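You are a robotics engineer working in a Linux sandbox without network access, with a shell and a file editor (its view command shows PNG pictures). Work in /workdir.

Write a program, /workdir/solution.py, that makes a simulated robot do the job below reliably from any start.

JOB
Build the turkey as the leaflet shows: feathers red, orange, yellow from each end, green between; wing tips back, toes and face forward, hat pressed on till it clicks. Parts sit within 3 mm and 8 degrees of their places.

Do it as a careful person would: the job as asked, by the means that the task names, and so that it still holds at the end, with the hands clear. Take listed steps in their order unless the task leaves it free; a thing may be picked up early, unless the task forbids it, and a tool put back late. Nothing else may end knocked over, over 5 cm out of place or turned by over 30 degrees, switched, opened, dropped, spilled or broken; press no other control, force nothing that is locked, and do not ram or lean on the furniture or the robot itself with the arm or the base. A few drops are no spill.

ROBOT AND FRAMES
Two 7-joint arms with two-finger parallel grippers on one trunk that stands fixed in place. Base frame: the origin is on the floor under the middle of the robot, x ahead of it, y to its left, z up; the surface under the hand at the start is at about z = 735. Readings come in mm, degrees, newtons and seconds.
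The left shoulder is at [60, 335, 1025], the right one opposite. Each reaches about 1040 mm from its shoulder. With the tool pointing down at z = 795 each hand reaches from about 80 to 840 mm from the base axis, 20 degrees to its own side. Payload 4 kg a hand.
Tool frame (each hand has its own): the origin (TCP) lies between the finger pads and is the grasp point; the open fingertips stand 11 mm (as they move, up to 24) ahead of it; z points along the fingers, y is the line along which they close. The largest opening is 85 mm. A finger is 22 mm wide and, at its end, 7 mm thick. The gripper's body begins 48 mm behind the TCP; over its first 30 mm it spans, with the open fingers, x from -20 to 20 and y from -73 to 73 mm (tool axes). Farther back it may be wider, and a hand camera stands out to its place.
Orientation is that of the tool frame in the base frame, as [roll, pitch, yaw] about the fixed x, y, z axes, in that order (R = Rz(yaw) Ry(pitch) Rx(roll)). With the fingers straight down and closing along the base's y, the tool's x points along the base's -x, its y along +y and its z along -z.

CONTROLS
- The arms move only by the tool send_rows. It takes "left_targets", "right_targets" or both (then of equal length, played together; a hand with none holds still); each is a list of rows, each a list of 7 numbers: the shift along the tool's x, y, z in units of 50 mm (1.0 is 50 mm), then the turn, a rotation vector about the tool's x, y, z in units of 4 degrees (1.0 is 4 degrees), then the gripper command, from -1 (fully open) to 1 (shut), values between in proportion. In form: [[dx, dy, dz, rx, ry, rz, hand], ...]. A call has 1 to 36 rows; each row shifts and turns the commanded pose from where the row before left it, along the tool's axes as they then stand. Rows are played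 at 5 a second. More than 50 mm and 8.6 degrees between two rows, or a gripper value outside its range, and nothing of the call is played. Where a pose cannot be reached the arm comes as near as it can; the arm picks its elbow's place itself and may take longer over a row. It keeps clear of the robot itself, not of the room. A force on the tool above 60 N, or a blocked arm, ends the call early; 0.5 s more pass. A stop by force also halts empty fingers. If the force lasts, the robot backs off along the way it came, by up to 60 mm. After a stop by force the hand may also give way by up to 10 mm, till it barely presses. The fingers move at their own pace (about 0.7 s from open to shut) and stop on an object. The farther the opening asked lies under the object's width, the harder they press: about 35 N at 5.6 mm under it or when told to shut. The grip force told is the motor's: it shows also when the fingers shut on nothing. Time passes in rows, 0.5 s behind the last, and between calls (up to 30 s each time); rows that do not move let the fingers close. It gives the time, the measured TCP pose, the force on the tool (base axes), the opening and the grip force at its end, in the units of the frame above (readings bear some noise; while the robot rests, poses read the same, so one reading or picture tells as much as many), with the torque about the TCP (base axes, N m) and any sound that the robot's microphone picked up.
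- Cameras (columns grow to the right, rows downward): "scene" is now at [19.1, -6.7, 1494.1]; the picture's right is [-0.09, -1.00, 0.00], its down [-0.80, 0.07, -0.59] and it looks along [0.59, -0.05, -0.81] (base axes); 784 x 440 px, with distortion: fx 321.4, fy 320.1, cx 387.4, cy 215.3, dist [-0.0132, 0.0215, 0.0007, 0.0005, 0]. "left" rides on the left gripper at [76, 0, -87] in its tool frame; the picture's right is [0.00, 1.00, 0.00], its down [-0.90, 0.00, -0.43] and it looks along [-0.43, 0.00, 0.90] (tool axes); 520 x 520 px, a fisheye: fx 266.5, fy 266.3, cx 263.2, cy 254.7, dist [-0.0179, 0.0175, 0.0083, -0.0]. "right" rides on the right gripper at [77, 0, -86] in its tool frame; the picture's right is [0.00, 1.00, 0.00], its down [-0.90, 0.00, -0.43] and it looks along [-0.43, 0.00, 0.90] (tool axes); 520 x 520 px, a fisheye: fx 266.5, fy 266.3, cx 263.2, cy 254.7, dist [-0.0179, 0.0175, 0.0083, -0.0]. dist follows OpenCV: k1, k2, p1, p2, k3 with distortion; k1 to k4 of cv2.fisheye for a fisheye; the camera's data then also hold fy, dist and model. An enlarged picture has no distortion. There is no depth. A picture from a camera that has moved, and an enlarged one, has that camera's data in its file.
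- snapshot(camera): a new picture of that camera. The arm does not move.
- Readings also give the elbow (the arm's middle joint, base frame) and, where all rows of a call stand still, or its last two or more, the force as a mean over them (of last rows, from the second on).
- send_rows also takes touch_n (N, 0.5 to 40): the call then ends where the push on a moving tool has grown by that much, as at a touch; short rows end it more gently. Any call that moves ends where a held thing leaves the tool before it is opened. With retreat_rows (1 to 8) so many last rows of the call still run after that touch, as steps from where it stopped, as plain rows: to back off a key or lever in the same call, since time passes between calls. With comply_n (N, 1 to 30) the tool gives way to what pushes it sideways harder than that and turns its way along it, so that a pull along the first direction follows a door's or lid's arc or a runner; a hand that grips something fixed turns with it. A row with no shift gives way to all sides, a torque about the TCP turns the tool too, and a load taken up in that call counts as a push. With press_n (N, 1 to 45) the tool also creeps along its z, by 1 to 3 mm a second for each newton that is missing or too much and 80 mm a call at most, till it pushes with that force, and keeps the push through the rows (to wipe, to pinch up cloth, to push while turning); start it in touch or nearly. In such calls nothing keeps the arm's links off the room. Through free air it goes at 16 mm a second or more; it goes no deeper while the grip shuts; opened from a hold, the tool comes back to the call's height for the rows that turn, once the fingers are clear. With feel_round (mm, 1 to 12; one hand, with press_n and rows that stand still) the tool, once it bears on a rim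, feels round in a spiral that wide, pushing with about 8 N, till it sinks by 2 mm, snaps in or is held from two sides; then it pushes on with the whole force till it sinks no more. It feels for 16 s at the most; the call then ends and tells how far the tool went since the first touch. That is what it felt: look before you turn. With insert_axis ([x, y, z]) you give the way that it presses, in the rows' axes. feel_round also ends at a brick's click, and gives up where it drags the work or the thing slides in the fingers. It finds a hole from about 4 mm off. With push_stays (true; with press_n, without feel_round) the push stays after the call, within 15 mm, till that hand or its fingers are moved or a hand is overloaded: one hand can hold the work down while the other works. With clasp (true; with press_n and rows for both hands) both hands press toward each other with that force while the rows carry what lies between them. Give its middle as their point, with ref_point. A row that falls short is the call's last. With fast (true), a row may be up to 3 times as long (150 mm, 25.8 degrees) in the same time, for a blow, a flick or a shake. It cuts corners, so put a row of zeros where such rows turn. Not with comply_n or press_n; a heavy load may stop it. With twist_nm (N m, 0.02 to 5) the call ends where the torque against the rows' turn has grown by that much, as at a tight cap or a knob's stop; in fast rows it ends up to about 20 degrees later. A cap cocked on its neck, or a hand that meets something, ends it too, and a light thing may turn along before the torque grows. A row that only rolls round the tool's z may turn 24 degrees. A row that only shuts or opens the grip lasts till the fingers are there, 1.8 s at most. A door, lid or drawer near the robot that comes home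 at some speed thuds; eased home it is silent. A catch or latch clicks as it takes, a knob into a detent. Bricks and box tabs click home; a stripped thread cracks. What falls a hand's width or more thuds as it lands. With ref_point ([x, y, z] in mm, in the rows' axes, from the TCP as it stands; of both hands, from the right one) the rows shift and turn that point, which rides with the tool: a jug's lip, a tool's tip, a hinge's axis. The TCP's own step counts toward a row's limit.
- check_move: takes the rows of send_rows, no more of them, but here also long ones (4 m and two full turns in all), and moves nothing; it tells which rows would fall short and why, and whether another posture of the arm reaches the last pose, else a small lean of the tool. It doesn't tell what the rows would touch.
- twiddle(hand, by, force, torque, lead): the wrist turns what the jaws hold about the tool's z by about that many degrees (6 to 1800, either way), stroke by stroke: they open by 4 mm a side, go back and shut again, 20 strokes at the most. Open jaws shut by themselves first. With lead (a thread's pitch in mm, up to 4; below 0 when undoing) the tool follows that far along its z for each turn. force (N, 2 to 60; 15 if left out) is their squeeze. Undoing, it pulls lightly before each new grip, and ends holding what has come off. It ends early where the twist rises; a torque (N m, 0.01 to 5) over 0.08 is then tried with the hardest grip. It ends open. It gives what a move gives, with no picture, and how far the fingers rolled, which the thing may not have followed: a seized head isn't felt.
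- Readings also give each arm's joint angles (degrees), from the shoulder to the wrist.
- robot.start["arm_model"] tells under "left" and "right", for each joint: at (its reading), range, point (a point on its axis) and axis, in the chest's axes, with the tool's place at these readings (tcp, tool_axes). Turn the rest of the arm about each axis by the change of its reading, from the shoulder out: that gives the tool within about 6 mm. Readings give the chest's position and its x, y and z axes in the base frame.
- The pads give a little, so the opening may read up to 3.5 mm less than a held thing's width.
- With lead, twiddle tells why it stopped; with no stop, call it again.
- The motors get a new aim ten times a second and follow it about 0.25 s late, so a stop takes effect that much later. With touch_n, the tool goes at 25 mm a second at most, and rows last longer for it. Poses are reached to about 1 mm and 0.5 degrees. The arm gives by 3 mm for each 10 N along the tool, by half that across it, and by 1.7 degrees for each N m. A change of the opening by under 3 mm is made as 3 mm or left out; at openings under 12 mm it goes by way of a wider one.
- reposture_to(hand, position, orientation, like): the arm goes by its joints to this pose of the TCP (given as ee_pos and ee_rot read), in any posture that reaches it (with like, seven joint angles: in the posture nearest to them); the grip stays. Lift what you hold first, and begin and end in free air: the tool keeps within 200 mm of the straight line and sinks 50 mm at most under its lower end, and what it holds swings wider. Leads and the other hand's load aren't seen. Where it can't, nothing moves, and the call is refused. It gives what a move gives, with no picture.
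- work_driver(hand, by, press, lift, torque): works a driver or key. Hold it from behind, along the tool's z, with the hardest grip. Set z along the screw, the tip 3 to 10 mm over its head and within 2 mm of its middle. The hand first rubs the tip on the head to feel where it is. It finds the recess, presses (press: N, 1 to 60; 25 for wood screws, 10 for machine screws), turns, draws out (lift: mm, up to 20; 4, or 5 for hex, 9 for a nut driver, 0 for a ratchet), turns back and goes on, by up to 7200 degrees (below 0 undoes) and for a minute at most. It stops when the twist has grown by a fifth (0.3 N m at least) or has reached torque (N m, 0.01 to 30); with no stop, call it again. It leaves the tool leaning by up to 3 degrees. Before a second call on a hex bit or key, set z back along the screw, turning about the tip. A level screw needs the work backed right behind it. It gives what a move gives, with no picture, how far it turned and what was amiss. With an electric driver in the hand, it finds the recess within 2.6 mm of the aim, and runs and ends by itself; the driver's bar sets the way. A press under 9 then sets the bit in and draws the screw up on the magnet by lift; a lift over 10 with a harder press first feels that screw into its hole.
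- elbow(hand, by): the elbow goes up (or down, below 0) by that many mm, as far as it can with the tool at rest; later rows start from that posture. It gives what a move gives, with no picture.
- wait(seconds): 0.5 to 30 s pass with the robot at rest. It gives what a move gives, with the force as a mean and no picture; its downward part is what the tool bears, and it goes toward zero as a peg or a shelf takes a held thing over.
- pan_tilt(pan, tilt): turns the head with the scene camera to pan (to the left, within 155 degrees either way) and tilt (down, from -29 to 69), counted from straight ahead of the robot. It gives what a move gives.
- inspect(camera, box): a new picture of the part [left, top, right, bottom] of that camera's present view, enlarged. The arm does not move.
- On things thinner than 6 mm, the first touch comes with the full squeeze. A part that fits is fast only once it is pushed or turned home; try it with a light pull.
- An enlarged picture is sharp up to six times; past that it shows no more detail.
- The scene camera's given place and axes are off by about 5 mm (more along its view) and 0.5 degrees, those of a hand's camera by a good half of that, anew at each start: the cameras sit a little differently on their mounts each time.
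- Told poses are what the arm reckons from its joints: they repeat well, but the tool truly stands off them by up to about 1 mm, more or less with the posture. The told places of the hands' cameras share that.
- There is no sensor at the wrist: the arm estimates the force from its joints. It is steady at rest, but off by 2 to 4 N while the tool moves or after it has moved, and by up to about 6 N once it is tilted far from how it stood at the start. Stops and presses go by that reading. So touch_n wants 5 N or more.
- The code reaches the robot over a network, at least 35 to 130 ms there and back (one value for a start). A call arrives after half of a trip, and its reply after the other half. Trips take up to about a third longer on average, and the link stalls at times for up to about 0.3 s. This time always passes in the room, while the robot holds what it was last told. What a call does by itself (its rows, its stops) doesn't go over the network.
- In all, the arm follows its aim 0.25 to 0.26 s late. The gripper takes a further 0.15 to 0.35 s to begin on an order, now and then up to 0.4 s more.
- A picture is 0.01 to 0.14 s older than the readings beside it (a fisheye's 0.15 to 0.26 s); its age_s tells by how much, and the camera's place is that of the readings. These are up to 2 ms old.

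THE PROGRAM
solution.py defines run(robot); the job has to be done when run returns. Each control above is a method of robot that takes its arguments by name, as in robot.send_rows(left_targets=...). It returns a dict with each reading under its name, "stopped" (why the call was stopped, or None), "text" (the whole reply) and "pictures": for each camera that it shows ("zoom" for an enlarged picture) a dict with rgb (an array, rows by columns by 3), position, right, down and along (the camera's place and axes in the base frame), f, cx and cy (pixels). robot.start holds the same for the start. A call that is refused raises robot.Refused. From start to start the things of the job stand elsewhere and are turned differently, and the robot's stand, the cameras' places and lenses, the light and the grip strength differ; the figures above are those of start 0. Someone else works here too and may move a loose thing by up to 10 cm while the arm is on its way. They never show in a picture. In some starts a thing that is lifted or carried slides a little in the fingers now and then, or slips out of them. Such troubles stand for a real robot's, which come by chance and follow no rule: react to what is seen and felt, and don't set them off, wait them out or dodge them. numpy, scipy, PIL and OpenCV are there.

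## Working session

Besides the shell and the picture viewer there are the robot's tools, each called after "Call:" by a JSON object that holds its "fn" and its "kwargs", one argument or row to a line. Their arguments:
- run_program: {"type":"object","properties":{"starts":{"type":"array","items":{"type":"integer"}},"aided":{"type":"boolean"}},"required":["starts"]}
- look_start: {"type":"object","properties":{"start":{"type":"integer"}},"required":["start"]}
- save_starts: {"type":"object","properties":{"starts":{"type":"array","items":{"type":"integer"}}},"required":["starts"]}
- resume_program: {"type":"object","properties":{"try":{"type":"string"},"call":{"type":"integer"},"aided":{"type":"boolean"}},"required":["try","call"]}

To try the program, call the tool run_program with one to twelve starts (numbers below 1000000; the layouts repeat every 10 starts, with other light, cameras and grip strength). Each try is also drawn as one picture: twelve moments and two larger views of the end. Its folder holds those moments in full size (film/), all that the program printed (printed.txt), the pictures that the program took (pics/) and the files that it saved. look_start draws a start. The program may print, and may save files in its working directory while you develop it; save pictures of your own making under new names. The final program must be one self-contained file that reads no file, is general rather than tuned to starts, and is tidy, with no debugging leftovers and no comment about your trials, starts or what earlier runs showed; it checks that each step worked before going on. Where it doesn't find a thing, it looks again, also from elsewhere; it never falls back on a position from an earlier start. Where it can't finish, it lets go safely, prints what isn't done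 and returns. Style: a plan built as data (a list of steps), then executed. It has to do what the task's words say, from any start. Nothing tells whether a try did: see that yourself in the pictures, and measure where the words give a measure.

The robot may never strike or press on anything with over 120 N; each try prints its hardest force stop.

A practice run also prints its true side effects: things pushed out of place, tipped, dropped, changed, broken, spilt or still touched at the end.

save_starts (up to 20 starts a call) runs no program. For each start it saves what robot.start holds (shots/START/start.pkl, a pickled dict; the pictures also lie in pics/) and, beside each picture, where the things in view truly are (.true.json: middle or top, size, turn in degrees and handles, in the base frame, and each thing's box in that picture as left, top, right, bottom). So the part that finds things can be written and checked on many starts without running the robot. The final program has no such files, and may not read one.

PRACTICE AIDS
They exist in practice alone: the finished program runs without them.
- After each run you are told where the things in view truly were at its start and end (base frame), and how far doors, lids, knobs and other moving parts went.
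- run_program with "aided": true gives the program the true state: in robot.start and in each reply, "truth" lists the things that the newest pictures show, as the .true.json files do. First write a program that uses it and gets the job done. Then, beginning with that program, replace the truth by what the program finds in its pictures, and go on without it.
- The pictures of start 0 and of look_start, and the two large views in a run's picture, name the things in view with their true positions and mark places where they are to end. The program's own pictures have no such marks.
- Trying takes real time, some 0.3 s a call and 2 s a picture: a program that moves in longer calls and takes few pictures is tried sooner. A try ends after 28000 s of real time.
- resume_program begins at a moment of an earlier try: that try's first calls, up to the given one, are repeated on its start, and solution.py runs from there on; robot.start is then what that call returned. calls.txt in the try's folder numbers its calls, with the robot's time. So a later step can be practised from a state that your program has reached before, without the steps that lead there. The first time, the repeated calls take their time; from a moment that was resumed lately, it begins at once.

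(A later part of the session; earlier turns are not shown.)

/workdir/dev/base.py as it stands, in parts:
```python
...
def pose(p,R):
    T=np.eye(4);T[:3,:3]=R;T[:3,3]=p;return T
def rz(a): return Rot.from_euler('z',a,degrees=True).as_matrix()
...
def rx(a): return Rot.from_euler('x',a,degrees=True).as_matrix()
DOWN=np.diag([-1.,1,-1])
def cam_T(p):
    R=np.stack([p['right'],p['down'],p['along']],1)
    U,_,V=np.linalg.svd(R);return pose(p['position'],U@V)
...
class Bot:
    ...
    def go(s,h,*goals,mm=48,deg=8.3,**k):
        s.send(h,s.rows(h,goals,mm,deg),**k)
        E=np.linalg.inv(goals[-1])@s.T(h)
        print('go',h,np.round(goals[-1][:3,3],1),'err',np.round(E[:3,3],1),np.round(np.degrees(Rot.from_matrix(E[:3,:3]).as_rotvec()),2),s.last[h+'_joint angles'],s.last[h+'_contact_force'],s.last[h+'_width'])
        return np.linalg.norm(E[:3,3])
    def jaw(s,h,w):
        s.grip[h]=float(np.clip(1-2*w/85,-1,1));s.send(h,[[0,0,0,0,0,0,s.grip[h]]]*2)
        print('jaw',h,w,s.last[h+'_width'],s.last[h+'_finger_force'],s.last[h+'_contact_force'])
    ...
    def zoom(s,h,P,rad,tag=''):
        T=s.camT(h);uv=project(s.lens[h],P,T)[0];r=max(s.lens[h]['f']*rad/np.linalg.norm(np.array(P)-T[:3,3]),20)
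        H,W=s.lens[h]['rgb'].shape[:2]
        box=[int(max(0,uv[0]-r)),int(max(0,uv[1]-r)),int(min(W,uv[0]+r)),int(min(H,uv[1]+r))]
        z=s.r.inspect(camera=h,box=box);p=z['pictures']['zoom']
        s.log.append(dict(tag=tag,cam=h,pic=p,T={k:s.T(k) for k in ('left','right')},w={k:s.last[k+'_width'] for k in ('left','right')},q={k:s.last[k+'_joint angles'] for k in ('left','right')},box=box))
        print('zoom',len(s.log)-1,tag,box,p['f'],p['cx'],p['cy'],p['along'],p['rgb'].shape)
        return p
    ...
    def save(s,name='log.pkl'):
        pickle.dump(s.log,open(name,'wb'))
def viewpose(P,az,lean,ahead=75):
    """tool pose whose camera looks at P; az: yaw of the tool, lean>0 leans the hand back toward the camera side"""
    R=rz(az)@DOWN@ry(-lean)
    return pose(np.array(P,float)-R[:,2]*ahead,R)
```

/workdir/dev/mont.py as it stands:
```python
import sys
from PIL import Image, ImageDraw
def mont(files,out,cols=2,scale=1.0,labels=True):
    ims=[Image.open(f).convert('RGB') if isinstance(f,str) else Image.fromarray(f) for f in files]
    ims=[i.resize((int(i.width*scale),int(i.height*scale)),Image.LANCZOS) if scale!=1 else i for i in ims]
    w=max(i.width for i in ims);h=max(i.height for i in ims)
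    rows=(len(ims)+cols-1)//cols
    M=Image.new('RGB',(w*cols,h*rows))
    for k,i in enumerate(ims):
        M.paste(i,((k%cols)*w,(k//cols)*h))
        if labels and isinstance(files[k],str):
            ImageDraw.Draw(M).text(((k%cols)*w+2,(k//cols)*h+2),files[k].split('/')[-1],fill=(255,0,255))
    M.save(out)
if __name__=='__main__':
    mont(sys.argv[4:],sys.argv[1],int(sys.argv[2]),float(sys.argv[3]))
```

View /workdir/dev/m.png

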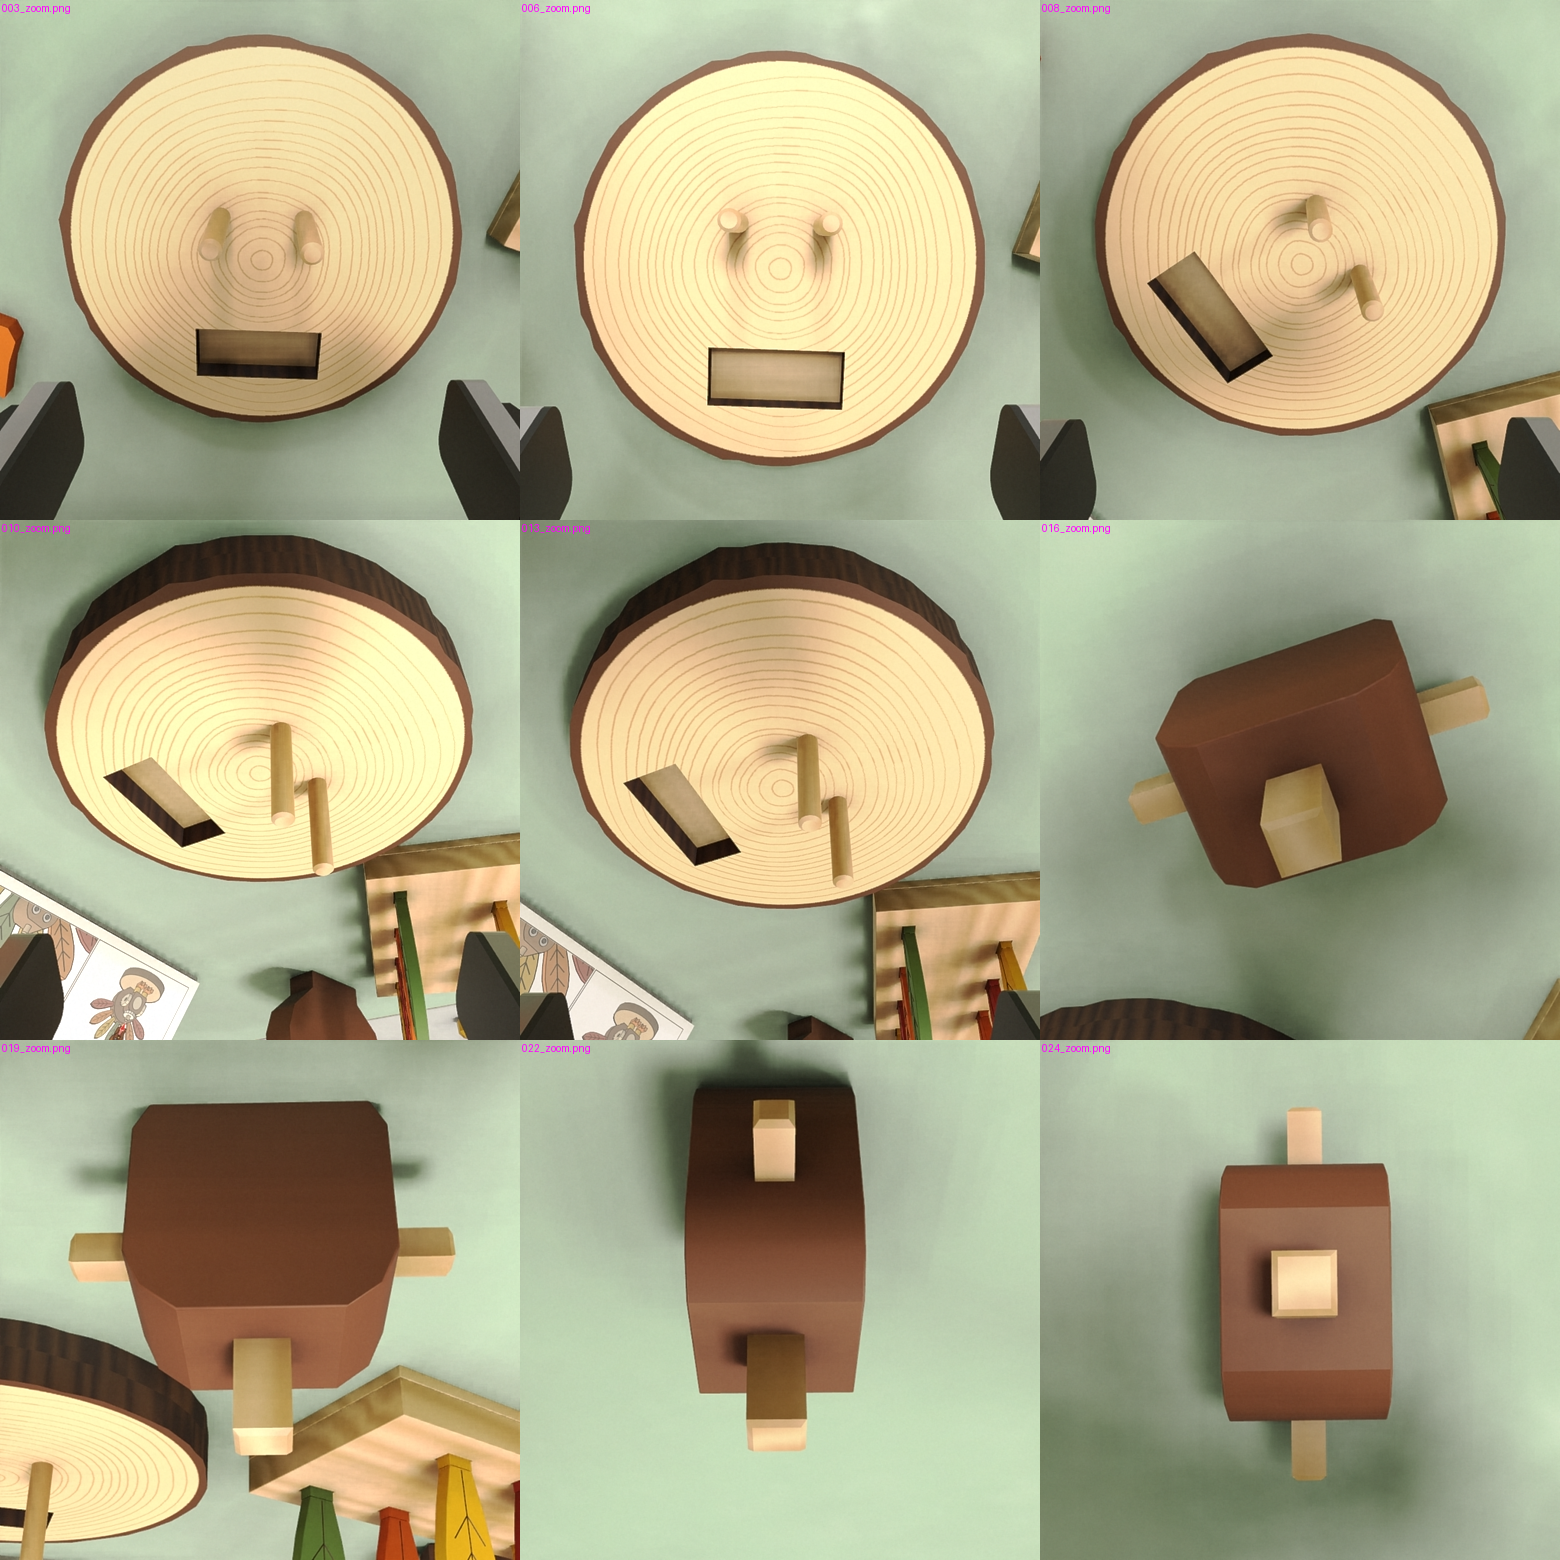

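View /workdir/dev/m2.png

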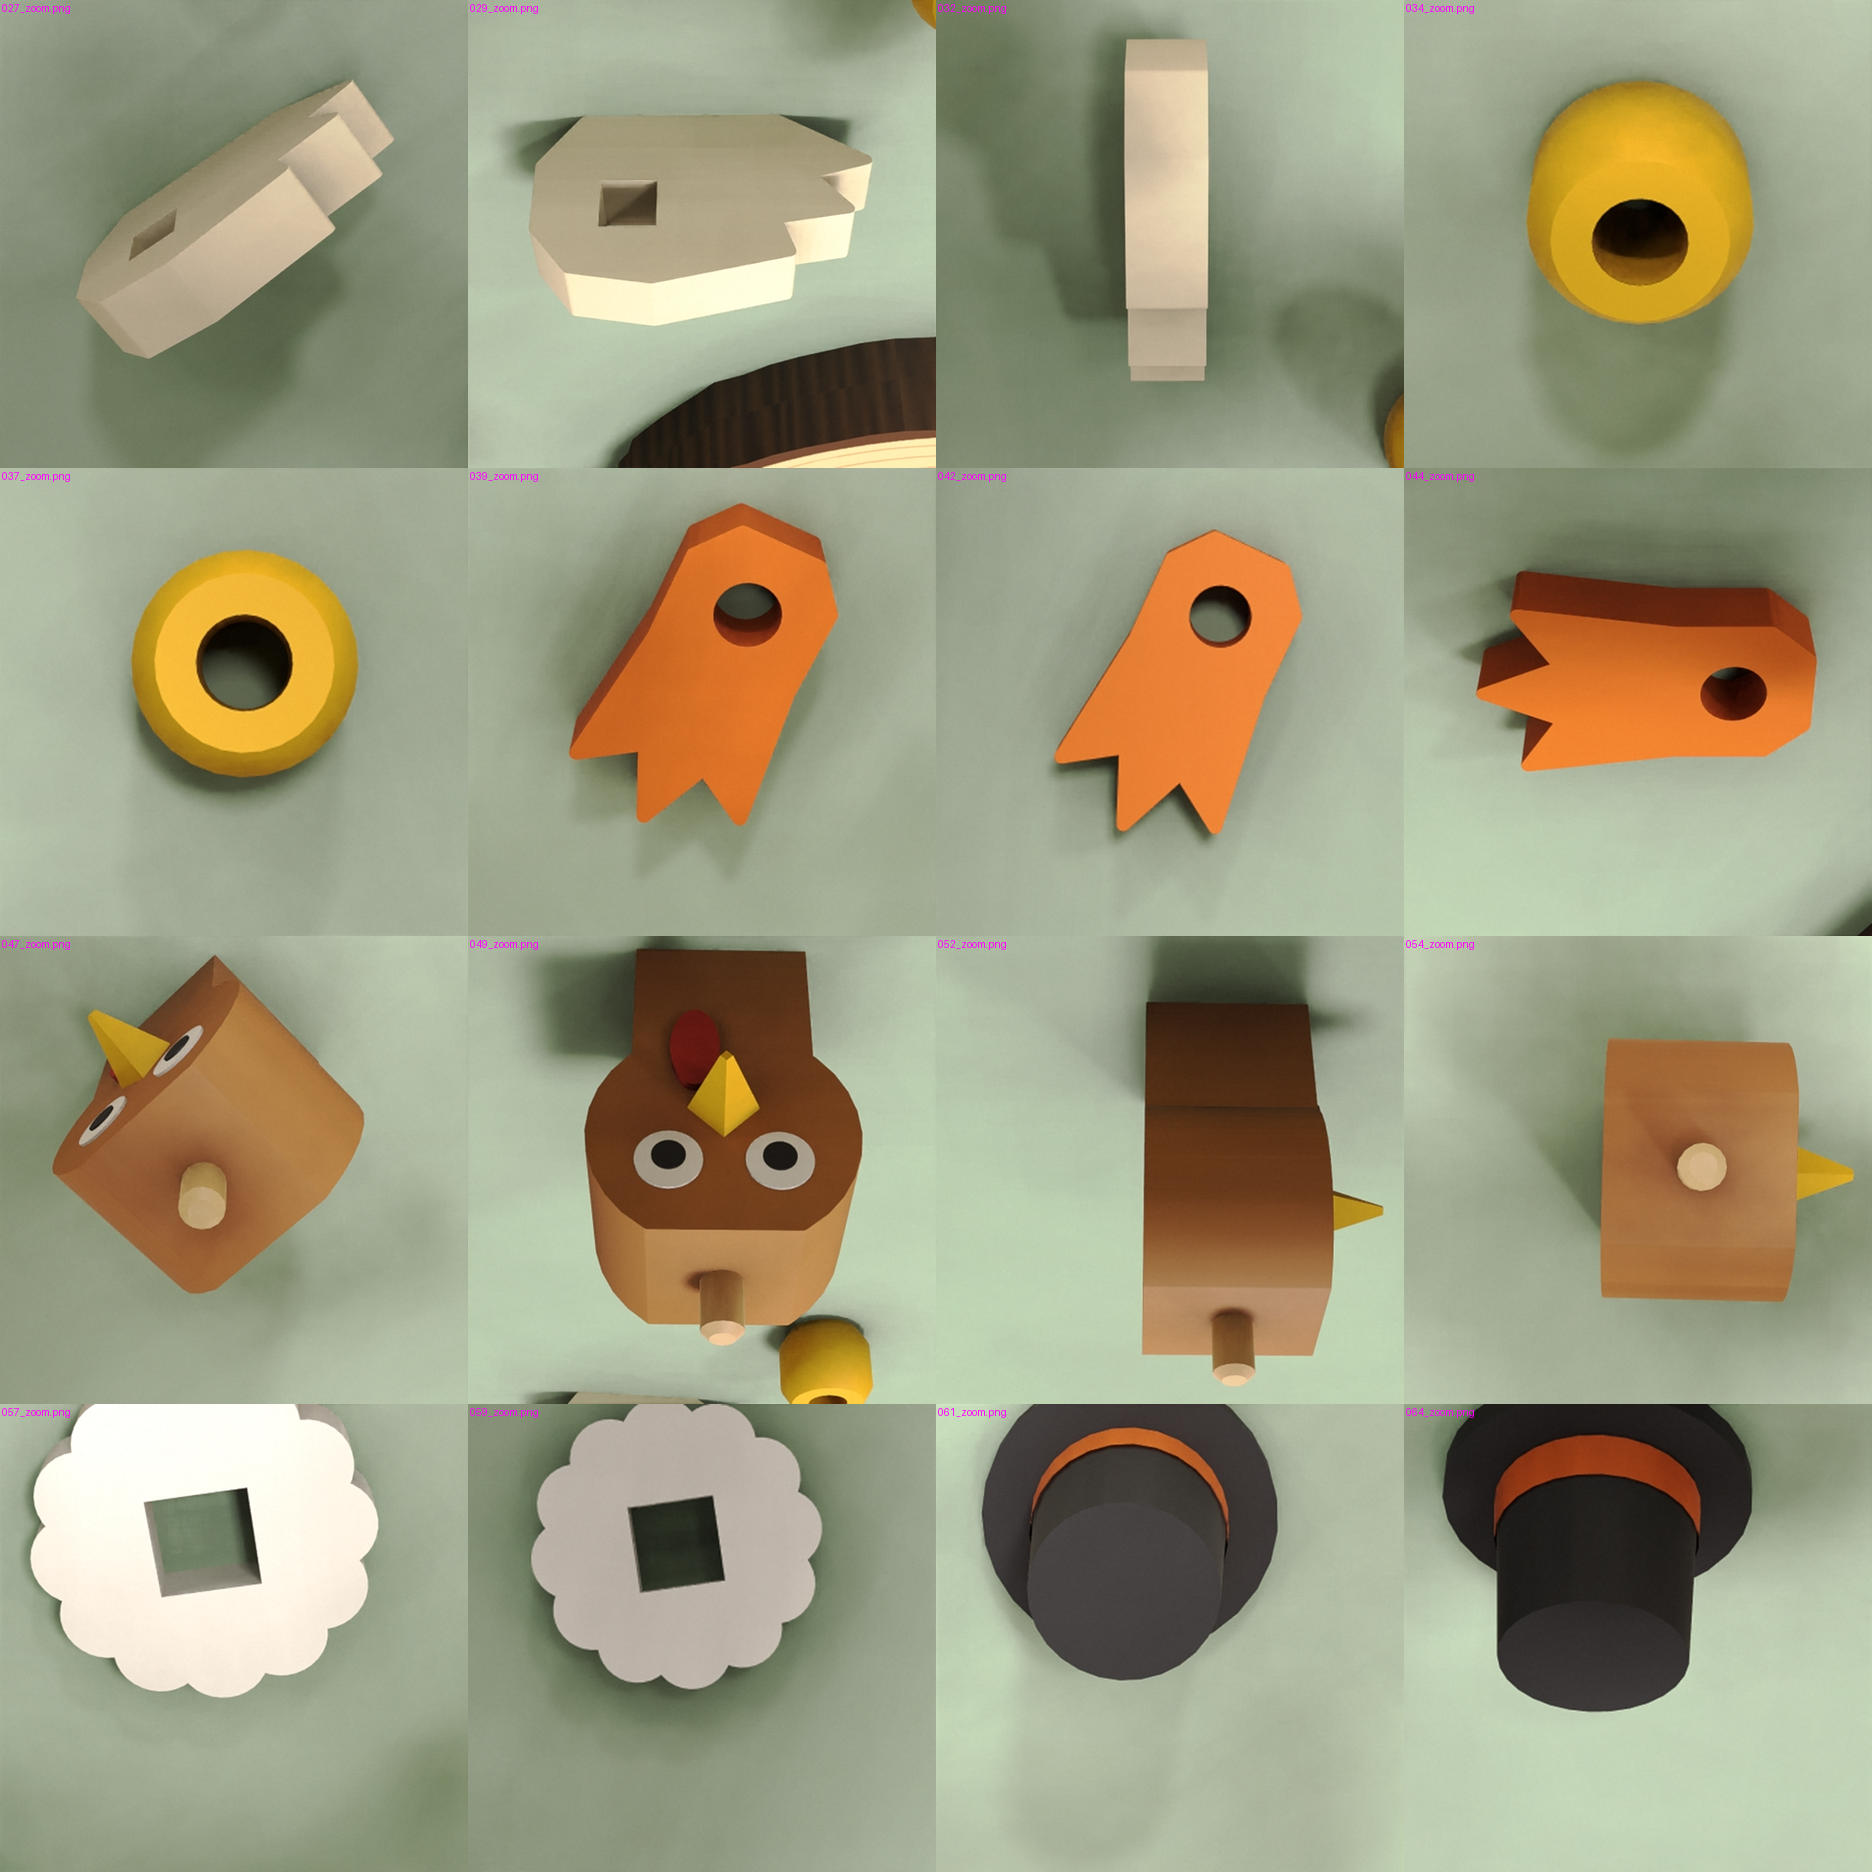

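```bash
cd /workdir
python3 - <<'EOF'
import sys; sys.path.insert(0,'dev')
from base import *
L=pickle.load(open('runs/005_start0/log.pkl','rb'))
def ray(p,uv):
    T=cam_T(p);d=T[:3,:3]@[(uv[0]-p['cx'])/p['f'],(uv[1]-p['cy'])/p['f'],1];return T[:3,3],d/np.linalg.norm(d)
def tri(obs):
    A=np.zeros((3,3));b=np.zeros(3)
    for i,uv in obs:
        o,d=ray(L[i]['pic'],uv);M=np.eye(3)-np.outer(d,d);A+=M;b+=M@o
    return np.linalg.solve(A,b)
s=1/0.9
print('head peg',tri([(18,(203*s,(1208-936)*s)),(19,((722-468)*s,(1338-936)*s)),(20,((1234-936)*s,(1380-936)*s)),(21,((1702-1404)*s,(1166-936)*s))]))
print('hat top',tri([(24,((1126-936)*s,(1591-1404)*s)),(25,((1593-1404)*s,(1656-1404)*s))]))
print('collar',tri([(22,(203*s,(1541-1404)*s)),(23,((676-468)*s,(1543-1404)*s))]))
print('bead',tri([(13,((1640-1404)*s,242*s)),(14,(244*s,(662-468)*s))]))
print('peg',tri([(0,(210,249)),(1,(730-520,218)),(2,(1320-1040,230)),(3,(283,819-520)),(4,(810-520,823-520))]))
print('peg',tri([(0,(312,253)),(1,(831-520,223)),(2,(1373-1040,311)),(3,(324,869-520)),(4,(843-520,880-520))]))
print('slot',tri([(0,(196,329)),(1,(708-520,348)),(2,(1194-1040,252)),(3,(151,757-520)),(4,(675-520,764-520))]))
print('slot',tri([(0,(318,380)),(1,(842-520,409)),(2,(1228-1040,382)),(3,(183,847-520)),(4,(695-520,866-520))]))
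EOF
```

```text
head peg [ 402.95757429 -324.83469867  790.16784152]
hat top [ 683.19913912 -505.93734806  758.71382716]
collar [ 609.41534388 -462.48810687  743.59357146]
bead [ 462.10148973 -225.10224126  752.65909764]
peg [ 593.0448904  -111.07745728  796.38636353]
peg [594.41800214 -76.63042952 796.13659431]
slot [ 645.13312992 -124.26166308  753.84660328]
slot [672.01306497 -67.75649138 753.51608683]
```

```bash
cd /workdir; cat dev/base.py > solution.py; cat >> solution.py <<'EOF'
def run(robot):
    b=Bot(robot)
    try: work(b)
    finally: b.save()
def hop(b,h,G,z=930):
    A=b.T(h).copy();A[2,3]=max(A[2,3],z);B=G.copy();B[2,3]=max(B[2,3],z)
    b.go(h,A,B);b.go(h,G)
def work(b):
    for name,P,rad,views in [
        ('rack',[595,105,790],110,[(0,0,130),(-19,35,140),(71,10,140)]),
        ('feather',[552,75,790],55,[(-19,50,110)]),
        ('block',[709,172,800],75,[(15,0,110),(15,25,130),(105,10,120),(105,35,120)]),
        ]:
        for az,lean,ahead in views:
            hop(b,'left',viewpose(P,az,lean,ahead))
            b.zoom('left',P,rad,name)
    def show(h,name,P,az,w,down,rad):
        o='left' if h=='right' else 'right';sg=1 if h=='right' else -1
        G=pose(P,rz(az)@DOWN)
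        b.jaw(h,w+25);hop(b,h,G);b.zoom(h,P,45,name+'_open');b.jaw(h,w-6);b.zoom(h,P,45,name+'_held')
        S=pose([520,-60*sg,1080],rx(75*sg)@DOWN)
        hop(b,h,pose([520,-100*sg,1080],DOWN),1000);b.go(h,S)
        Q=S[:3,3]+S[:3,2]*down
        for R,d in [(rx(-80*sg)@DOWN,100),(rz(25*sg)@rx(-90*sg)@DOWN,100),(rx(-20*sg)@DOWN,110)]:
            V=pose(Q-R[:,2]*d,R);W=pose(Q-R[:,2]*200,R)
            b.go(o,W,V);b.zoom(o,Q,rad,name+'_under');b.go(o,W)
        b.go(o,pose([450,330*sg,1080],DOWN))
        b.zoom(h,S[:3,3],45,name+'_held')
        b.go(h,pose([520,-100*sg,1080],DOWN));hop(b,h,G,1000);b.jaw(h,w+25);hop(b,h,pose(np.array(P)+[0,0,150],G[:3,:3]))
    b.go('left',pose([500,330,1080],DOWN))
    show('right','body',[433,-39,785],-72,36,45,50)
    show('right','head',[403,-325,765],-45,34,30,30)
    show('right','hat',[684,-506,754],0,24,18,28)
    b.go('right',pose([450,-330,1080],DOWN))
    show('left','block',[709,172,825],105,24,50,75)
    show('left','feather',[552,75,818],71,6,40,60)
    b.go('left',pose([450,330,1080],DOWN))
    b.jaw('right',70);G=pose([595,-94,785],rz(-2)@DOWN);hop(b,'right',G);b.jaw('right',30)
    b.go('right',pose([595,-94,792],rz(-2)@DOWN),mm=3)
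    print(b.r.wait(seconds=0.5)['text'])
    b.zoom('right',[600,-94,760],90,'log_held')
    b.go('right',pose([545,-104,792],rz(-92)@DOWN),mm=10,deg=5)
    b.go('right',pose([545,-104,785],rz(-92)@DOWN),mm=3)
    b.jaw('right',70);b.go('right',pose([545,-104,900],rz(-92)@DOWN))
EOF
```

```text
(no output)
```

Call:
{"fn": "run_program", "kwargs": {
  "starts": [0]
}}

```text
start 0: the program ran to its end; ended at 263 s after 168 calls; force stops 0; side effects: none; picture: runs/006_start0/film.png
truly, at the start (base frame, mm): log slice middle [613.0, -93.0, 768.0], turned -92.0 degrees; tail block middle [709.0, 172.0, 789.0], turned -75.0 degrees; tail feather middle [567.0, 117.0, 788.0], turned -109.0 degrees; tail feather middle [613.0, 77.0, 788.0], turned -109.0 degrees; tail feather middle [552.0, 75.0, 788.0], turned -109.0 degrees; tail feather middle [598.0, 36.0, 788.0], turned -109.0 degrees; tail feather middle [641.0, 161.0, 788.0], turned -109.0 degrees; tail feather middle [581.0, 158.0, 788.0], turned -109.0 degrees; tail feather middle [627.0, 119.0, 788.0], turned -109.0 degrees; turkey foot middle [670.0, -230.0, 740.0], turned 65.0 degrees; leg bead middle [904.0, -368.0, 744.0], turned 94.0 degrees; turkey wing middle [526.0, -227.0, 751.0], turned 126.0 degrees; turkey foot middle [707.0, -429.0, 740.0], turned -26.0 degrees; leg bead middle [466.0, -225.0, 744.0], turned -2.0 degrees; turkey wing middle [635.0, -283.0, 751.0], turned -18.0 degrees; turkey body middle [433.0, -39.0, 774.0], turned 108.0 degrees
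truly, at the end (base frame, mm): log slice middle [545.0, -123.0, 768.0], turned 178.0 degrees; tail block middle [709.0, 172.0, 789.0], turned -75.0 degrees; tail feather middle [566.0, 116.0, 788.0], turned -109.0 degrees; tail feather middle [611.0, 77.0, 788.0], turned -109.0 degrees; tail feather middle [551.0, 75.0, 788.0], turned -109.0 degrees; tail feather middle [596.0, 36.0, 788.0], turned -109.0 degrees; tail feather middle [640.0, 160.0, 788.0], turned -109.0 degrees; tail feather middle [580.0, 158.0, 788.0], turned -109.0 degrees; tail feather middle [626.0, 119.0, 788.0], turned -109.0 degrees; turkey foot middle [670.0, -230.0, 740.0], turned 65.0 degrees; leg bead middle [904.0, -368.0, 744.0], turned 94.0 degrees; turkey wing middle [526.0, -227.0, 751.0], turned 126.0 degrees; turkey foot middle [707.0, -429.0, 740.0], turned -26.0 degrees; leg bead middle [466.0, -225.0, 744.0], turned -2.0 degrees; turkey wing middle [635.0, -283.0, 751.0], turned -18.0 degrees; turkey body middle [434.0, -39.0, 774.0], turned 108.0 degrees
.1] 6.0
go left [ 552.   75. 1000.] err [ 0.2 -0.1  1.7] [-0.2 -0.3  0.1] [8.4, 41.5, -40.8, 63.8, 26.1, 83.4, 64.5] [-1.7, 0.7, -1.6] 6.0
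go left [552.  75. 818.] err [ 0.6  0.5 -1.1] [-0.1  0.4  0.1] [7.8, 52.0, -37.0, 79.9, 33.1, 59.0, 58.0] [-1.2, 0.8, -0.4] 6.0
jaw left 31 30.8 0.0 [-0.3, 1.0, -0.2]
go left [552.  75. 968.] err [0.7 0.4 0.7] [0.1 0.  0.2] [7.6, 42.5, -40.6, 68.2, 26.8, 78.2, 63.4] [-1.6, 0.8, -0.1] 30.8
go left [552.  75. 968.] err [-0.2 -0.2 -1.1] [ 0.1 -0.  -0.3] [7.6, 42.5, -40.5, 67.8, 26.6, 78.6, 63.2] [-2.2, 2.0, -1.8] 30.8
go left [ 450.  330. 1080.] err [-0.1  0.4 -1.3] [ 0.  -0.1  0.2] [-48.8, 25.2, -73.5, 86.4, 24.2, 86.2, 155.5] [-0.7, 0.4, -1.8] 30.8
jaw right 70 70.0 0.1 [-1.2, -0.5, 0.2]
go right [595. -94. 930.] err [0.7 0.4 0.5] [ 0.3 -0.1 -0.4] [3.0, 51.2, -49.1, 63.8, 37.0, 79.7, 131.8] [-2.0, -0.7, 0.0] 70.0
go right [595. -94. 785.] err [-0.3  0.3 -0.4] [ 0.1 -0.3  0.1] [2.9, 60.8, -44.7, 73.5, 44.0, 62.7, 125.5] [-1.2, 0.2, 0.9] 70.4
jaw right 30 42.0 34.4 [-1.4, 0.8, 0.7]
go right [595. -94. 792.] err [-0.3 -0.6  2. ] [-0.   0.4  0.1] [2.7, 60.8, -45.1, 72.6, 43.2, 64.1, 126.5] [-1.5, 0.1, -3.9] 42.0
time_s: 255.2
left_ee_pos: [450.4, 329.2, 1081.1]
left_ee_rot: [179.7, -0.1, -180.0]
left_contact_force: [-0.3, 0.2, -2.0]
left_mean force: [-0.17, 0.13, -1.99]
left_moment: [0.03, -0.11, -0.27]
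left_width: 30.8
left_finger_force: 0.1
left_joint angles: [-48.0, 25.3, -73.1, 86.1, 24.4, 86.7, 154.9]
left_elbow: [168.9, 466.0, 1408.0]
right_ee_pos: [595.6, -94.7, 790.3]
right_ee_rot: [-180.0, -0.4, 177.9]
right_contact_force: [-1.8, -0.2, -3.4]
right_mean force: [-1.85, -0.13, -3.44]
right_moment: [-0.02, -0.09, -0.01]
right_width: 42.0
right_finger_force: 35.1
right_joint angles: [2.7, 60.8, -45.2, 72.5, 43.2, 64.1, 126.5]
right_elbow: [424.9, -320.0, 1233.9]
chest position: [0.1, 0.2, 1024.7]
chest axes: [[1.0, 0.0, -0.0001], [0.0, 1.0, 0.0], [0.0001, 0.0, 1.0]]
head pan, tilt: [-5.1, 53.8]
zoom 38 log_held [94, 129, 432, 467] 262.5 260.1 175.8 [ 0.4252 -0.0153 -0.905 ] (520, 520, 3)
go right [ 545. -104.  792.] err [ 0.6  0.2 -0.6] [-0.4  0.2 -0.1] [11.2, 49.0, -24.0, 86.2, 23.8, 49.5, 44.8] [-0.5, 0.9, -2.3] 42.0
go right [ 545. -104.  785.] err [-0.3  0.1 -0.1] [ 0.1 -0.2 -0.1] [11.4, 49.9, -23.7, 85.8, 24.0, 49.6, 44.8] [-0.8, -0.4, -0.7] 42.0
jaw right 70 70.4 0.1 [-1.0, -0.6, 1.5]
go right [ 545. -104.  900.] err [-0.5  0.4 -1.4] [-0.  -0.1  0. ] [8.9, 41.2, -28.8, 79.3, 20.6, 64.8, 47.6] [0.2, 0.7, -0.6] 70.4
```

```bash
cd /workdir; grep -E '^(jaw|STOP)' runs/006_start0/printed.txt | cut -c1-120; cat > dev/showlog.py <<'EOF'
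import sys,pickle; sys.path.insert(0,'dev')
from mont import mont
import cv2,numpy as np
L=pickle.load(open(sys.argv[1],'rb'))
idx=eval(sys.argv[2]);ims=[]
for i in idx:
    im=L[i]['pic']['rgb'].copy();cv2.putText(im,f"{i} {L[i]['tag']}",(4,16),0,0.5,(255,0,255),1);ims.append(im)
mont(ims,sys.argv[5] if len(sys.argv)>5 else 'dev/m.png',int(sys.argv[3]),float(sys.argv[4]))
EOF
python3 dev/showlog.py runs/006_start0/log.pkl "list(range(8))+[28,29,34,35]" 4 0.9; python3 dev/showlog.py runs/006_start0/log.pkl "[8,9,10,11,15,16,17,21,22,23,27,33]" 4 0.9 dev/m2.png
```

```text
jaw right 61 61.2 0.0 [-1.6, -2.1, 0.1]
jaw right 30 36.0 34.0 [-0.7, 0.7, 0.3]
jaw right 61 60.8 0.0 [-2.4, -0.4, 2.1]
jaw right 59 60.8 0.2 [-1.1, 0.0, -0.9]
jaw right 28 36.4 34.7 [-0.5, -1.1, 1.2]
jaw right 59 59.2 0.2 [-2.0, -0.2, 2.2]
jaw right 49 49.2 0.1 [-1.2, -1.0, 1.0]
jaw right 18 38.0 34.8 [-1.2, 0.5, 5.5]
jaw right 49 49.2 0.0 [-1.1, -0.6, 1.0]
jaw left 49 49.2 0.1 [-0.9, 1.1, -1.8]
jaw left 18 24.0 33.2 [-0.6, 0.0, -0.9]
jaw left 49 49.2 0.1 [-0.6, 0.4, -0.4]
jaw left 31 31.2 0.1 [0.4, 2.2, -0.8]
jaw left 0 6.0 33.5 [-0.1, 0.5, -0.2]
jaw left 31 30.8 0.0 [-0.3, 1.0, -0.2]
jaw right 70 70.0 0.1 [-1.2, -0.5, 0.2]
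jaw right 30 42.0 34.4 [-1.4, 0.8, 0.7]
jaw right 70 70.4 0.1 [-1.0, -0.6, 1.5]
```

View /workdir/dev/m.png

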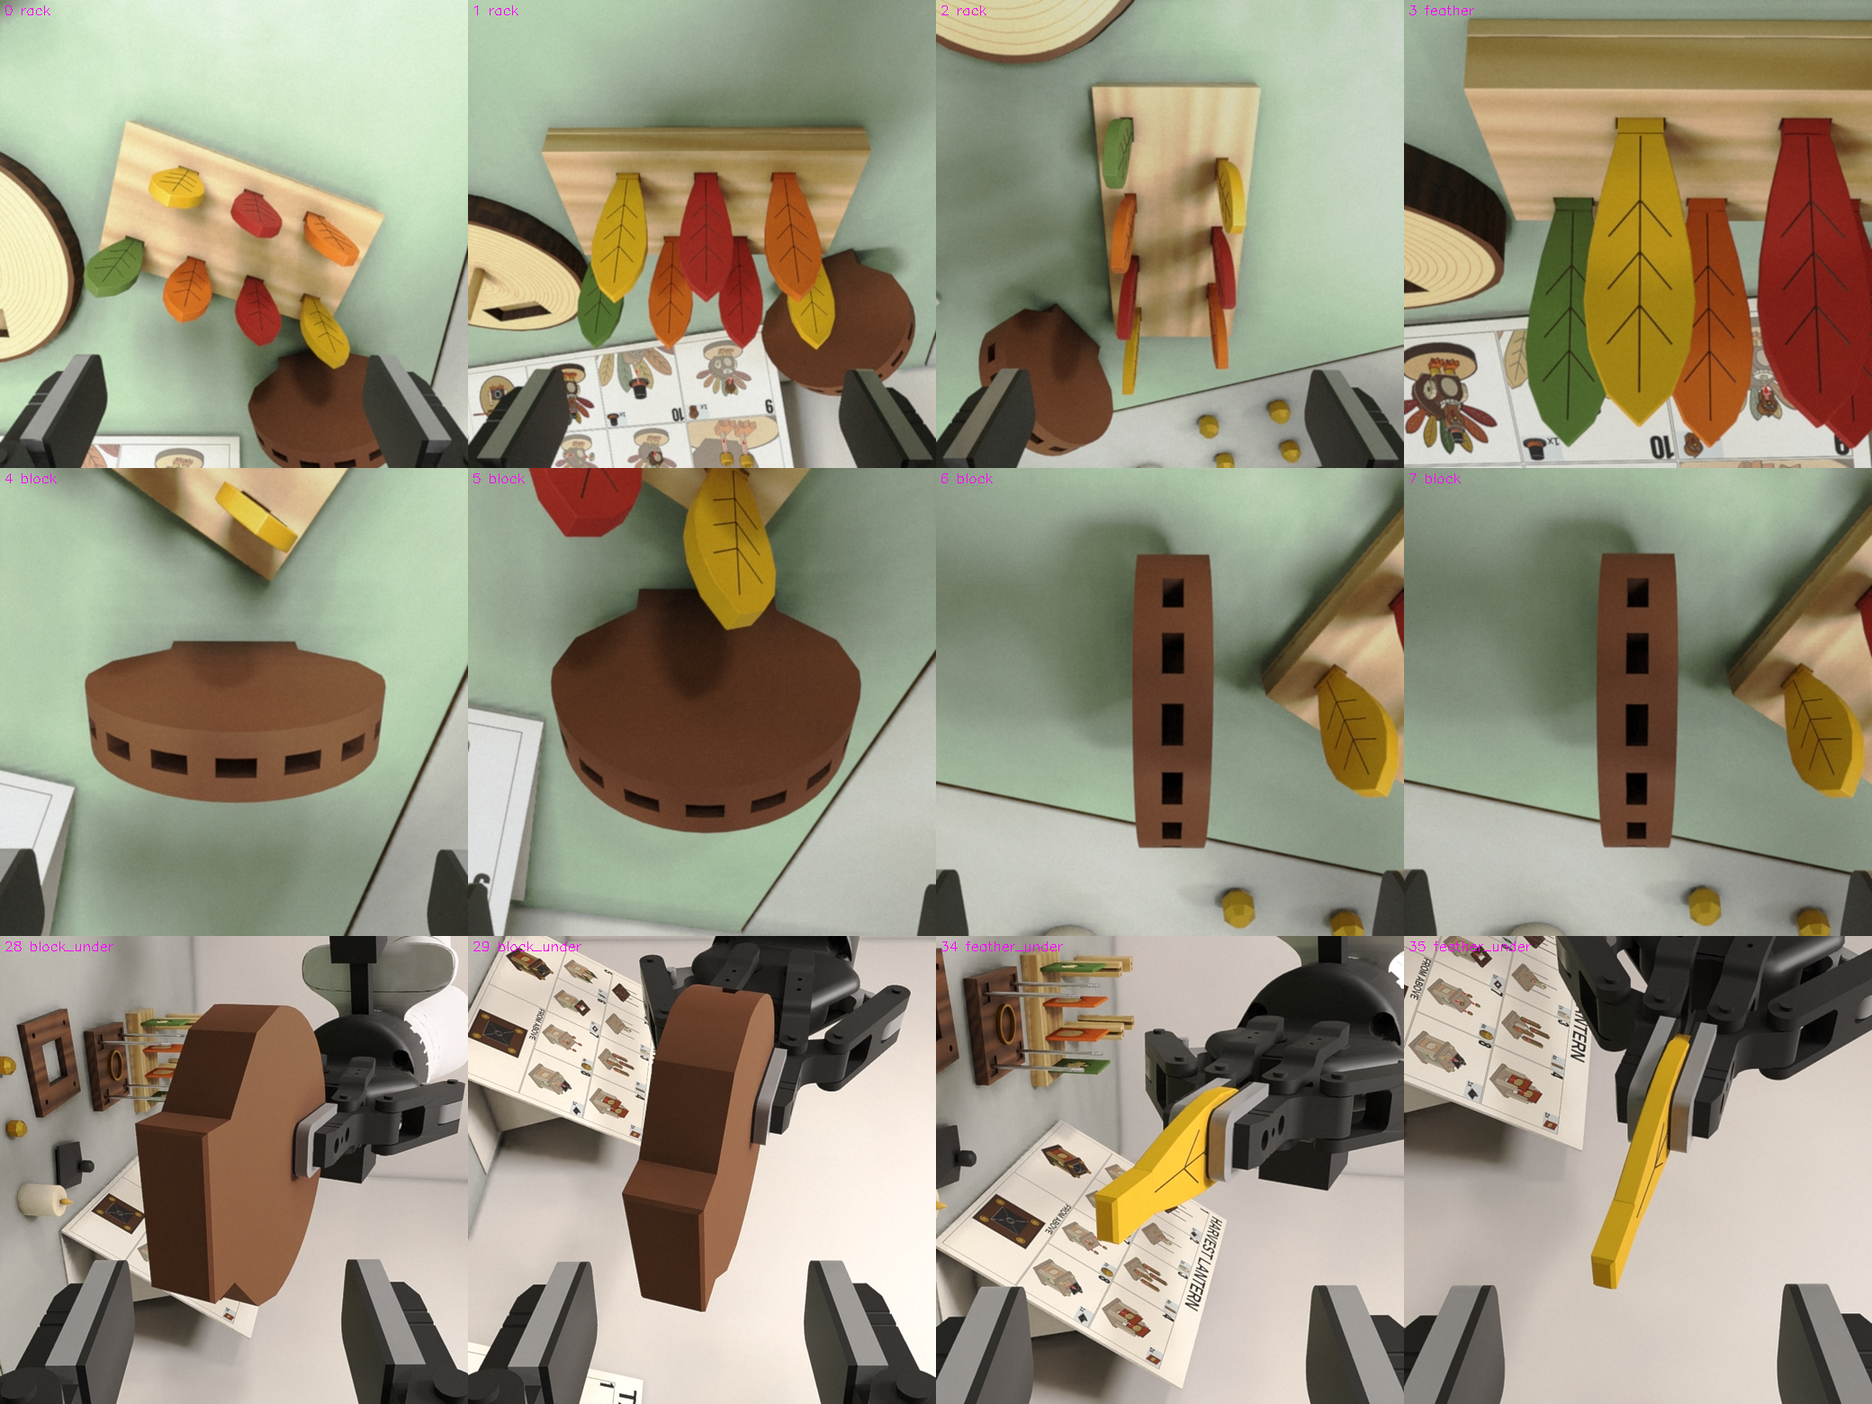

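View /workdir/dev/m2.png

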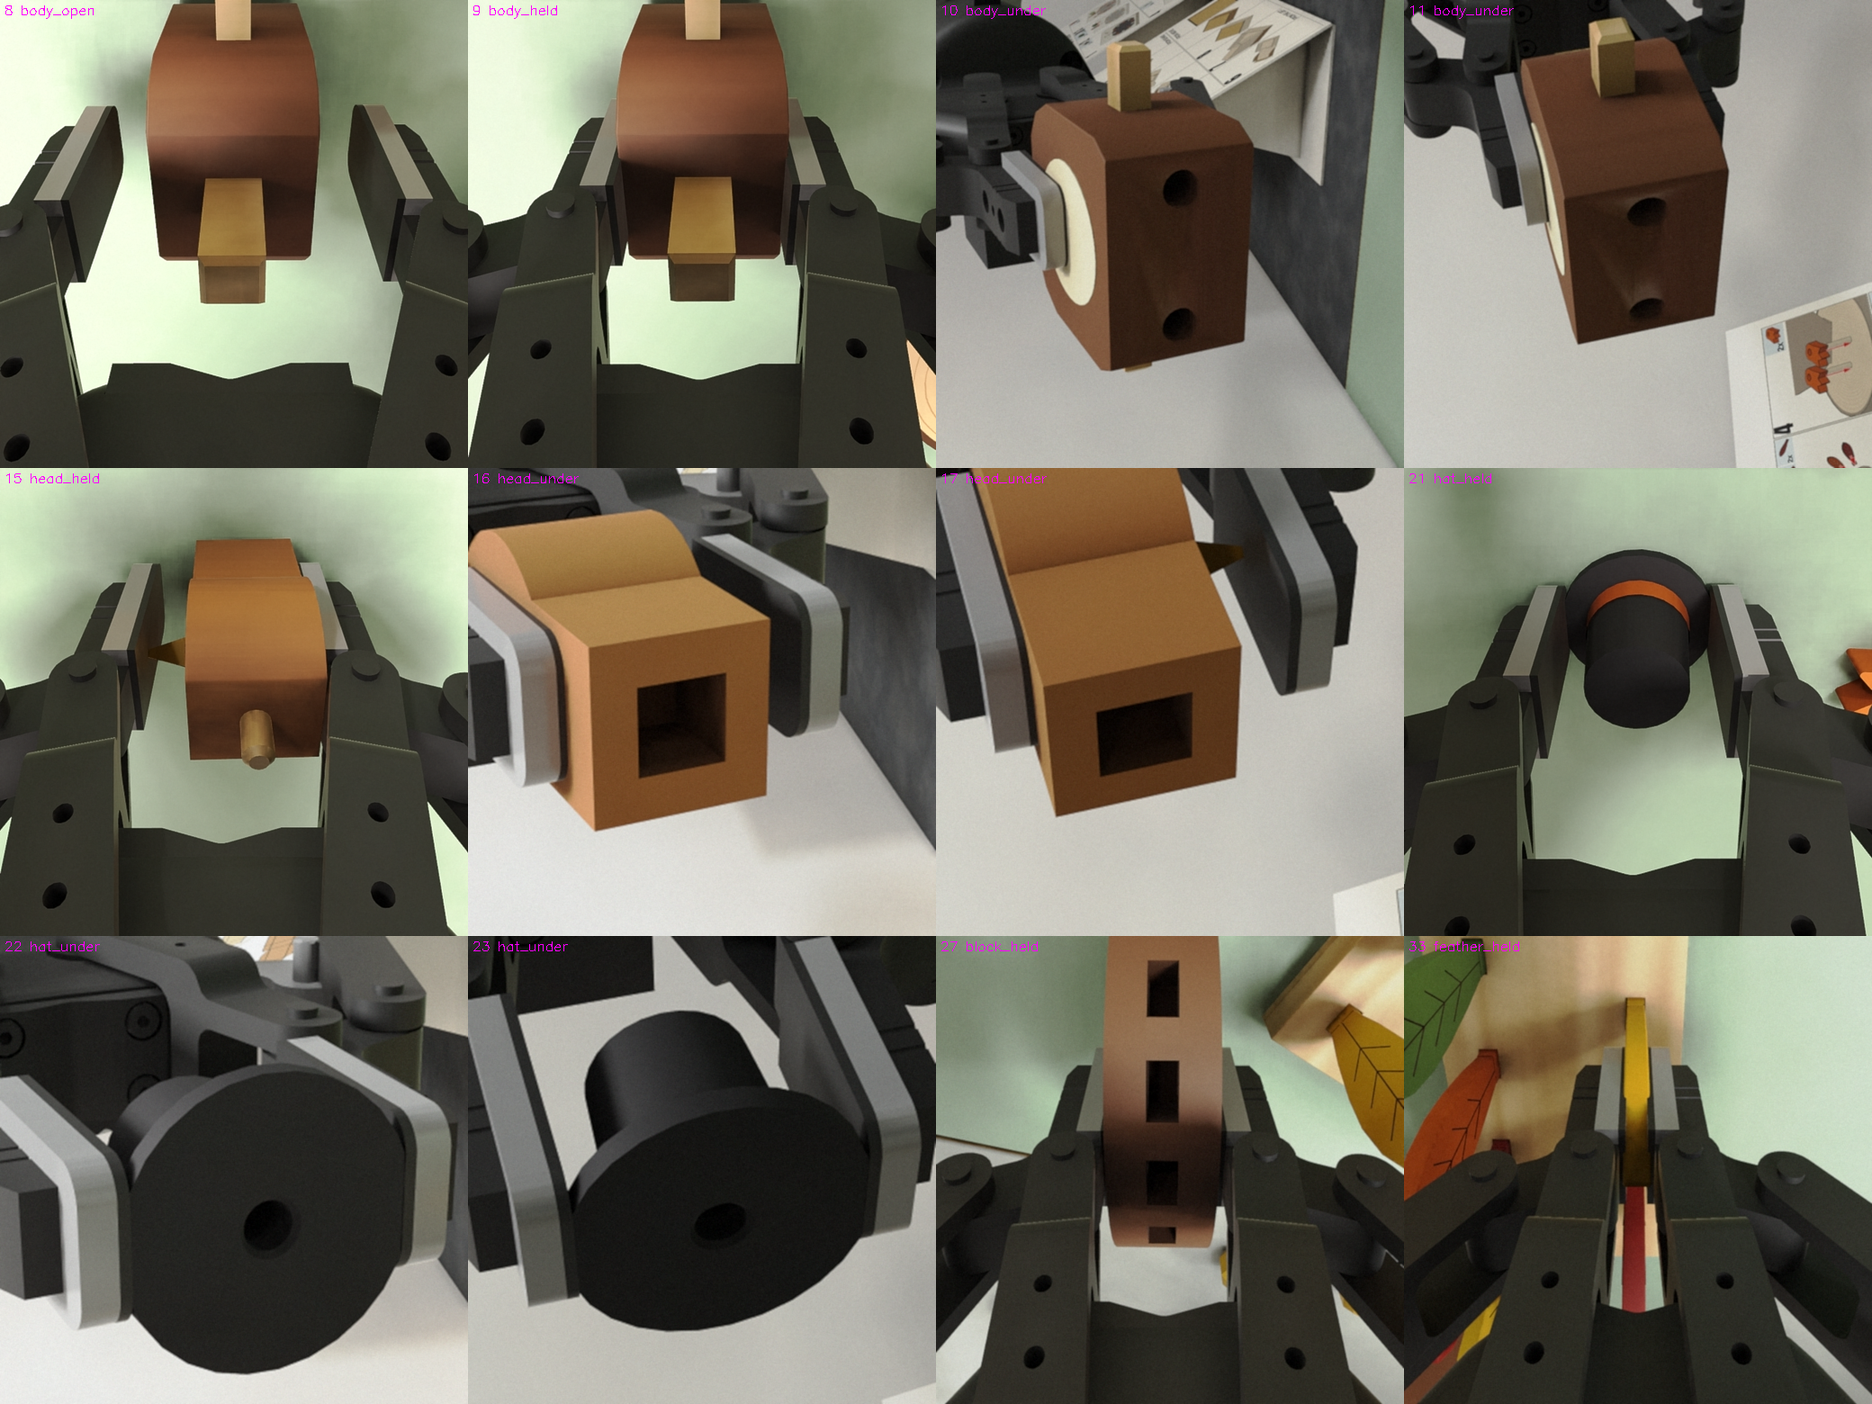

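```bash
cd /workdir
cat > dev/ba0.py <<'EOF'
import sys; sys.path.insert(0,'dev')
from base import *
from scipy.optimize import least_squares
L=pickle.load(open('runs/005_start0/log.pkl','rb'))
s=1/0.9
def m2(col,row,x,y): return ((x-468*col)*s,(y-468*row)*s)
tracks={
'headpeg':[(18,m2(0,2,203,1208)),(19,m2(1,2,722,1338)),(20,m2(2,2,1234,1380)),(21,m2(3,2,1702,1166))],
'beak':[(18,m2(0,2,92,1013)),(19,m2(1,2,727,1055)),(20,m2(2,2,1383,1210)),(21,m2(3,2,1854,1175))],
's1':[(0,(196,329)),(1,(708-520,348)),(2,(1194-1040,252)),(3,(151,757-520)),(4,(675-520,764-520))],
's2':[(0,(318,380)),(1,(842-520,409)),(2,(1228-1040,382)),(3,(183,847-520)),(4,(695-520,866-520))],
's3':[(0,(321,333)),(1,(845-520,352)),(2,(1272-1040,355)),(3,(225,832-520)),(4,(740-520,852-520))],
's4':[(0,(197,375)),(1,(707-520,404)),(2,(1147-1040,280)),(3,(103,777-520)),(4,(624-520,783-520))],
'neck':[(6,(263,1440-1040)),(7,(777-520,1437-1040)),(8,(1304-1040,1283-1040))],
'foothole':[(15,m2(1,1,747,615)),(16,m2(2,1,1220,616)),(17,m2(3,1,1733,693))],
'bead':[(13,m2(3,0,1640,242)),(14,m2(0,1,244,662))],
}
names=list(tracks)
print([ (i,l['tag']) for i,l in enumerate(L)])
EOF
python3 dev/ba0.py
```

```text
[(0, 'log'), (1, 'log'), (2, 'log'), (3, 'log'), (4, 'log'), (5, 'full'), (6, 'body'), (7, 'body'), (8, 'body'), (9, 'body'), (10, 'wing'), (11, 'wing'), (12, 'wing'), (13, 'bead'), (14, 'bead'), (15, 'foot'), (16, 'foot'), (17, 'foot'), (18, 'head'), (19, 'head'), (20, 'head'), (21, 'head'), (22, 'collar'), (23, 'collar'), (24, 'hat'), (25, 'hat')]
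```

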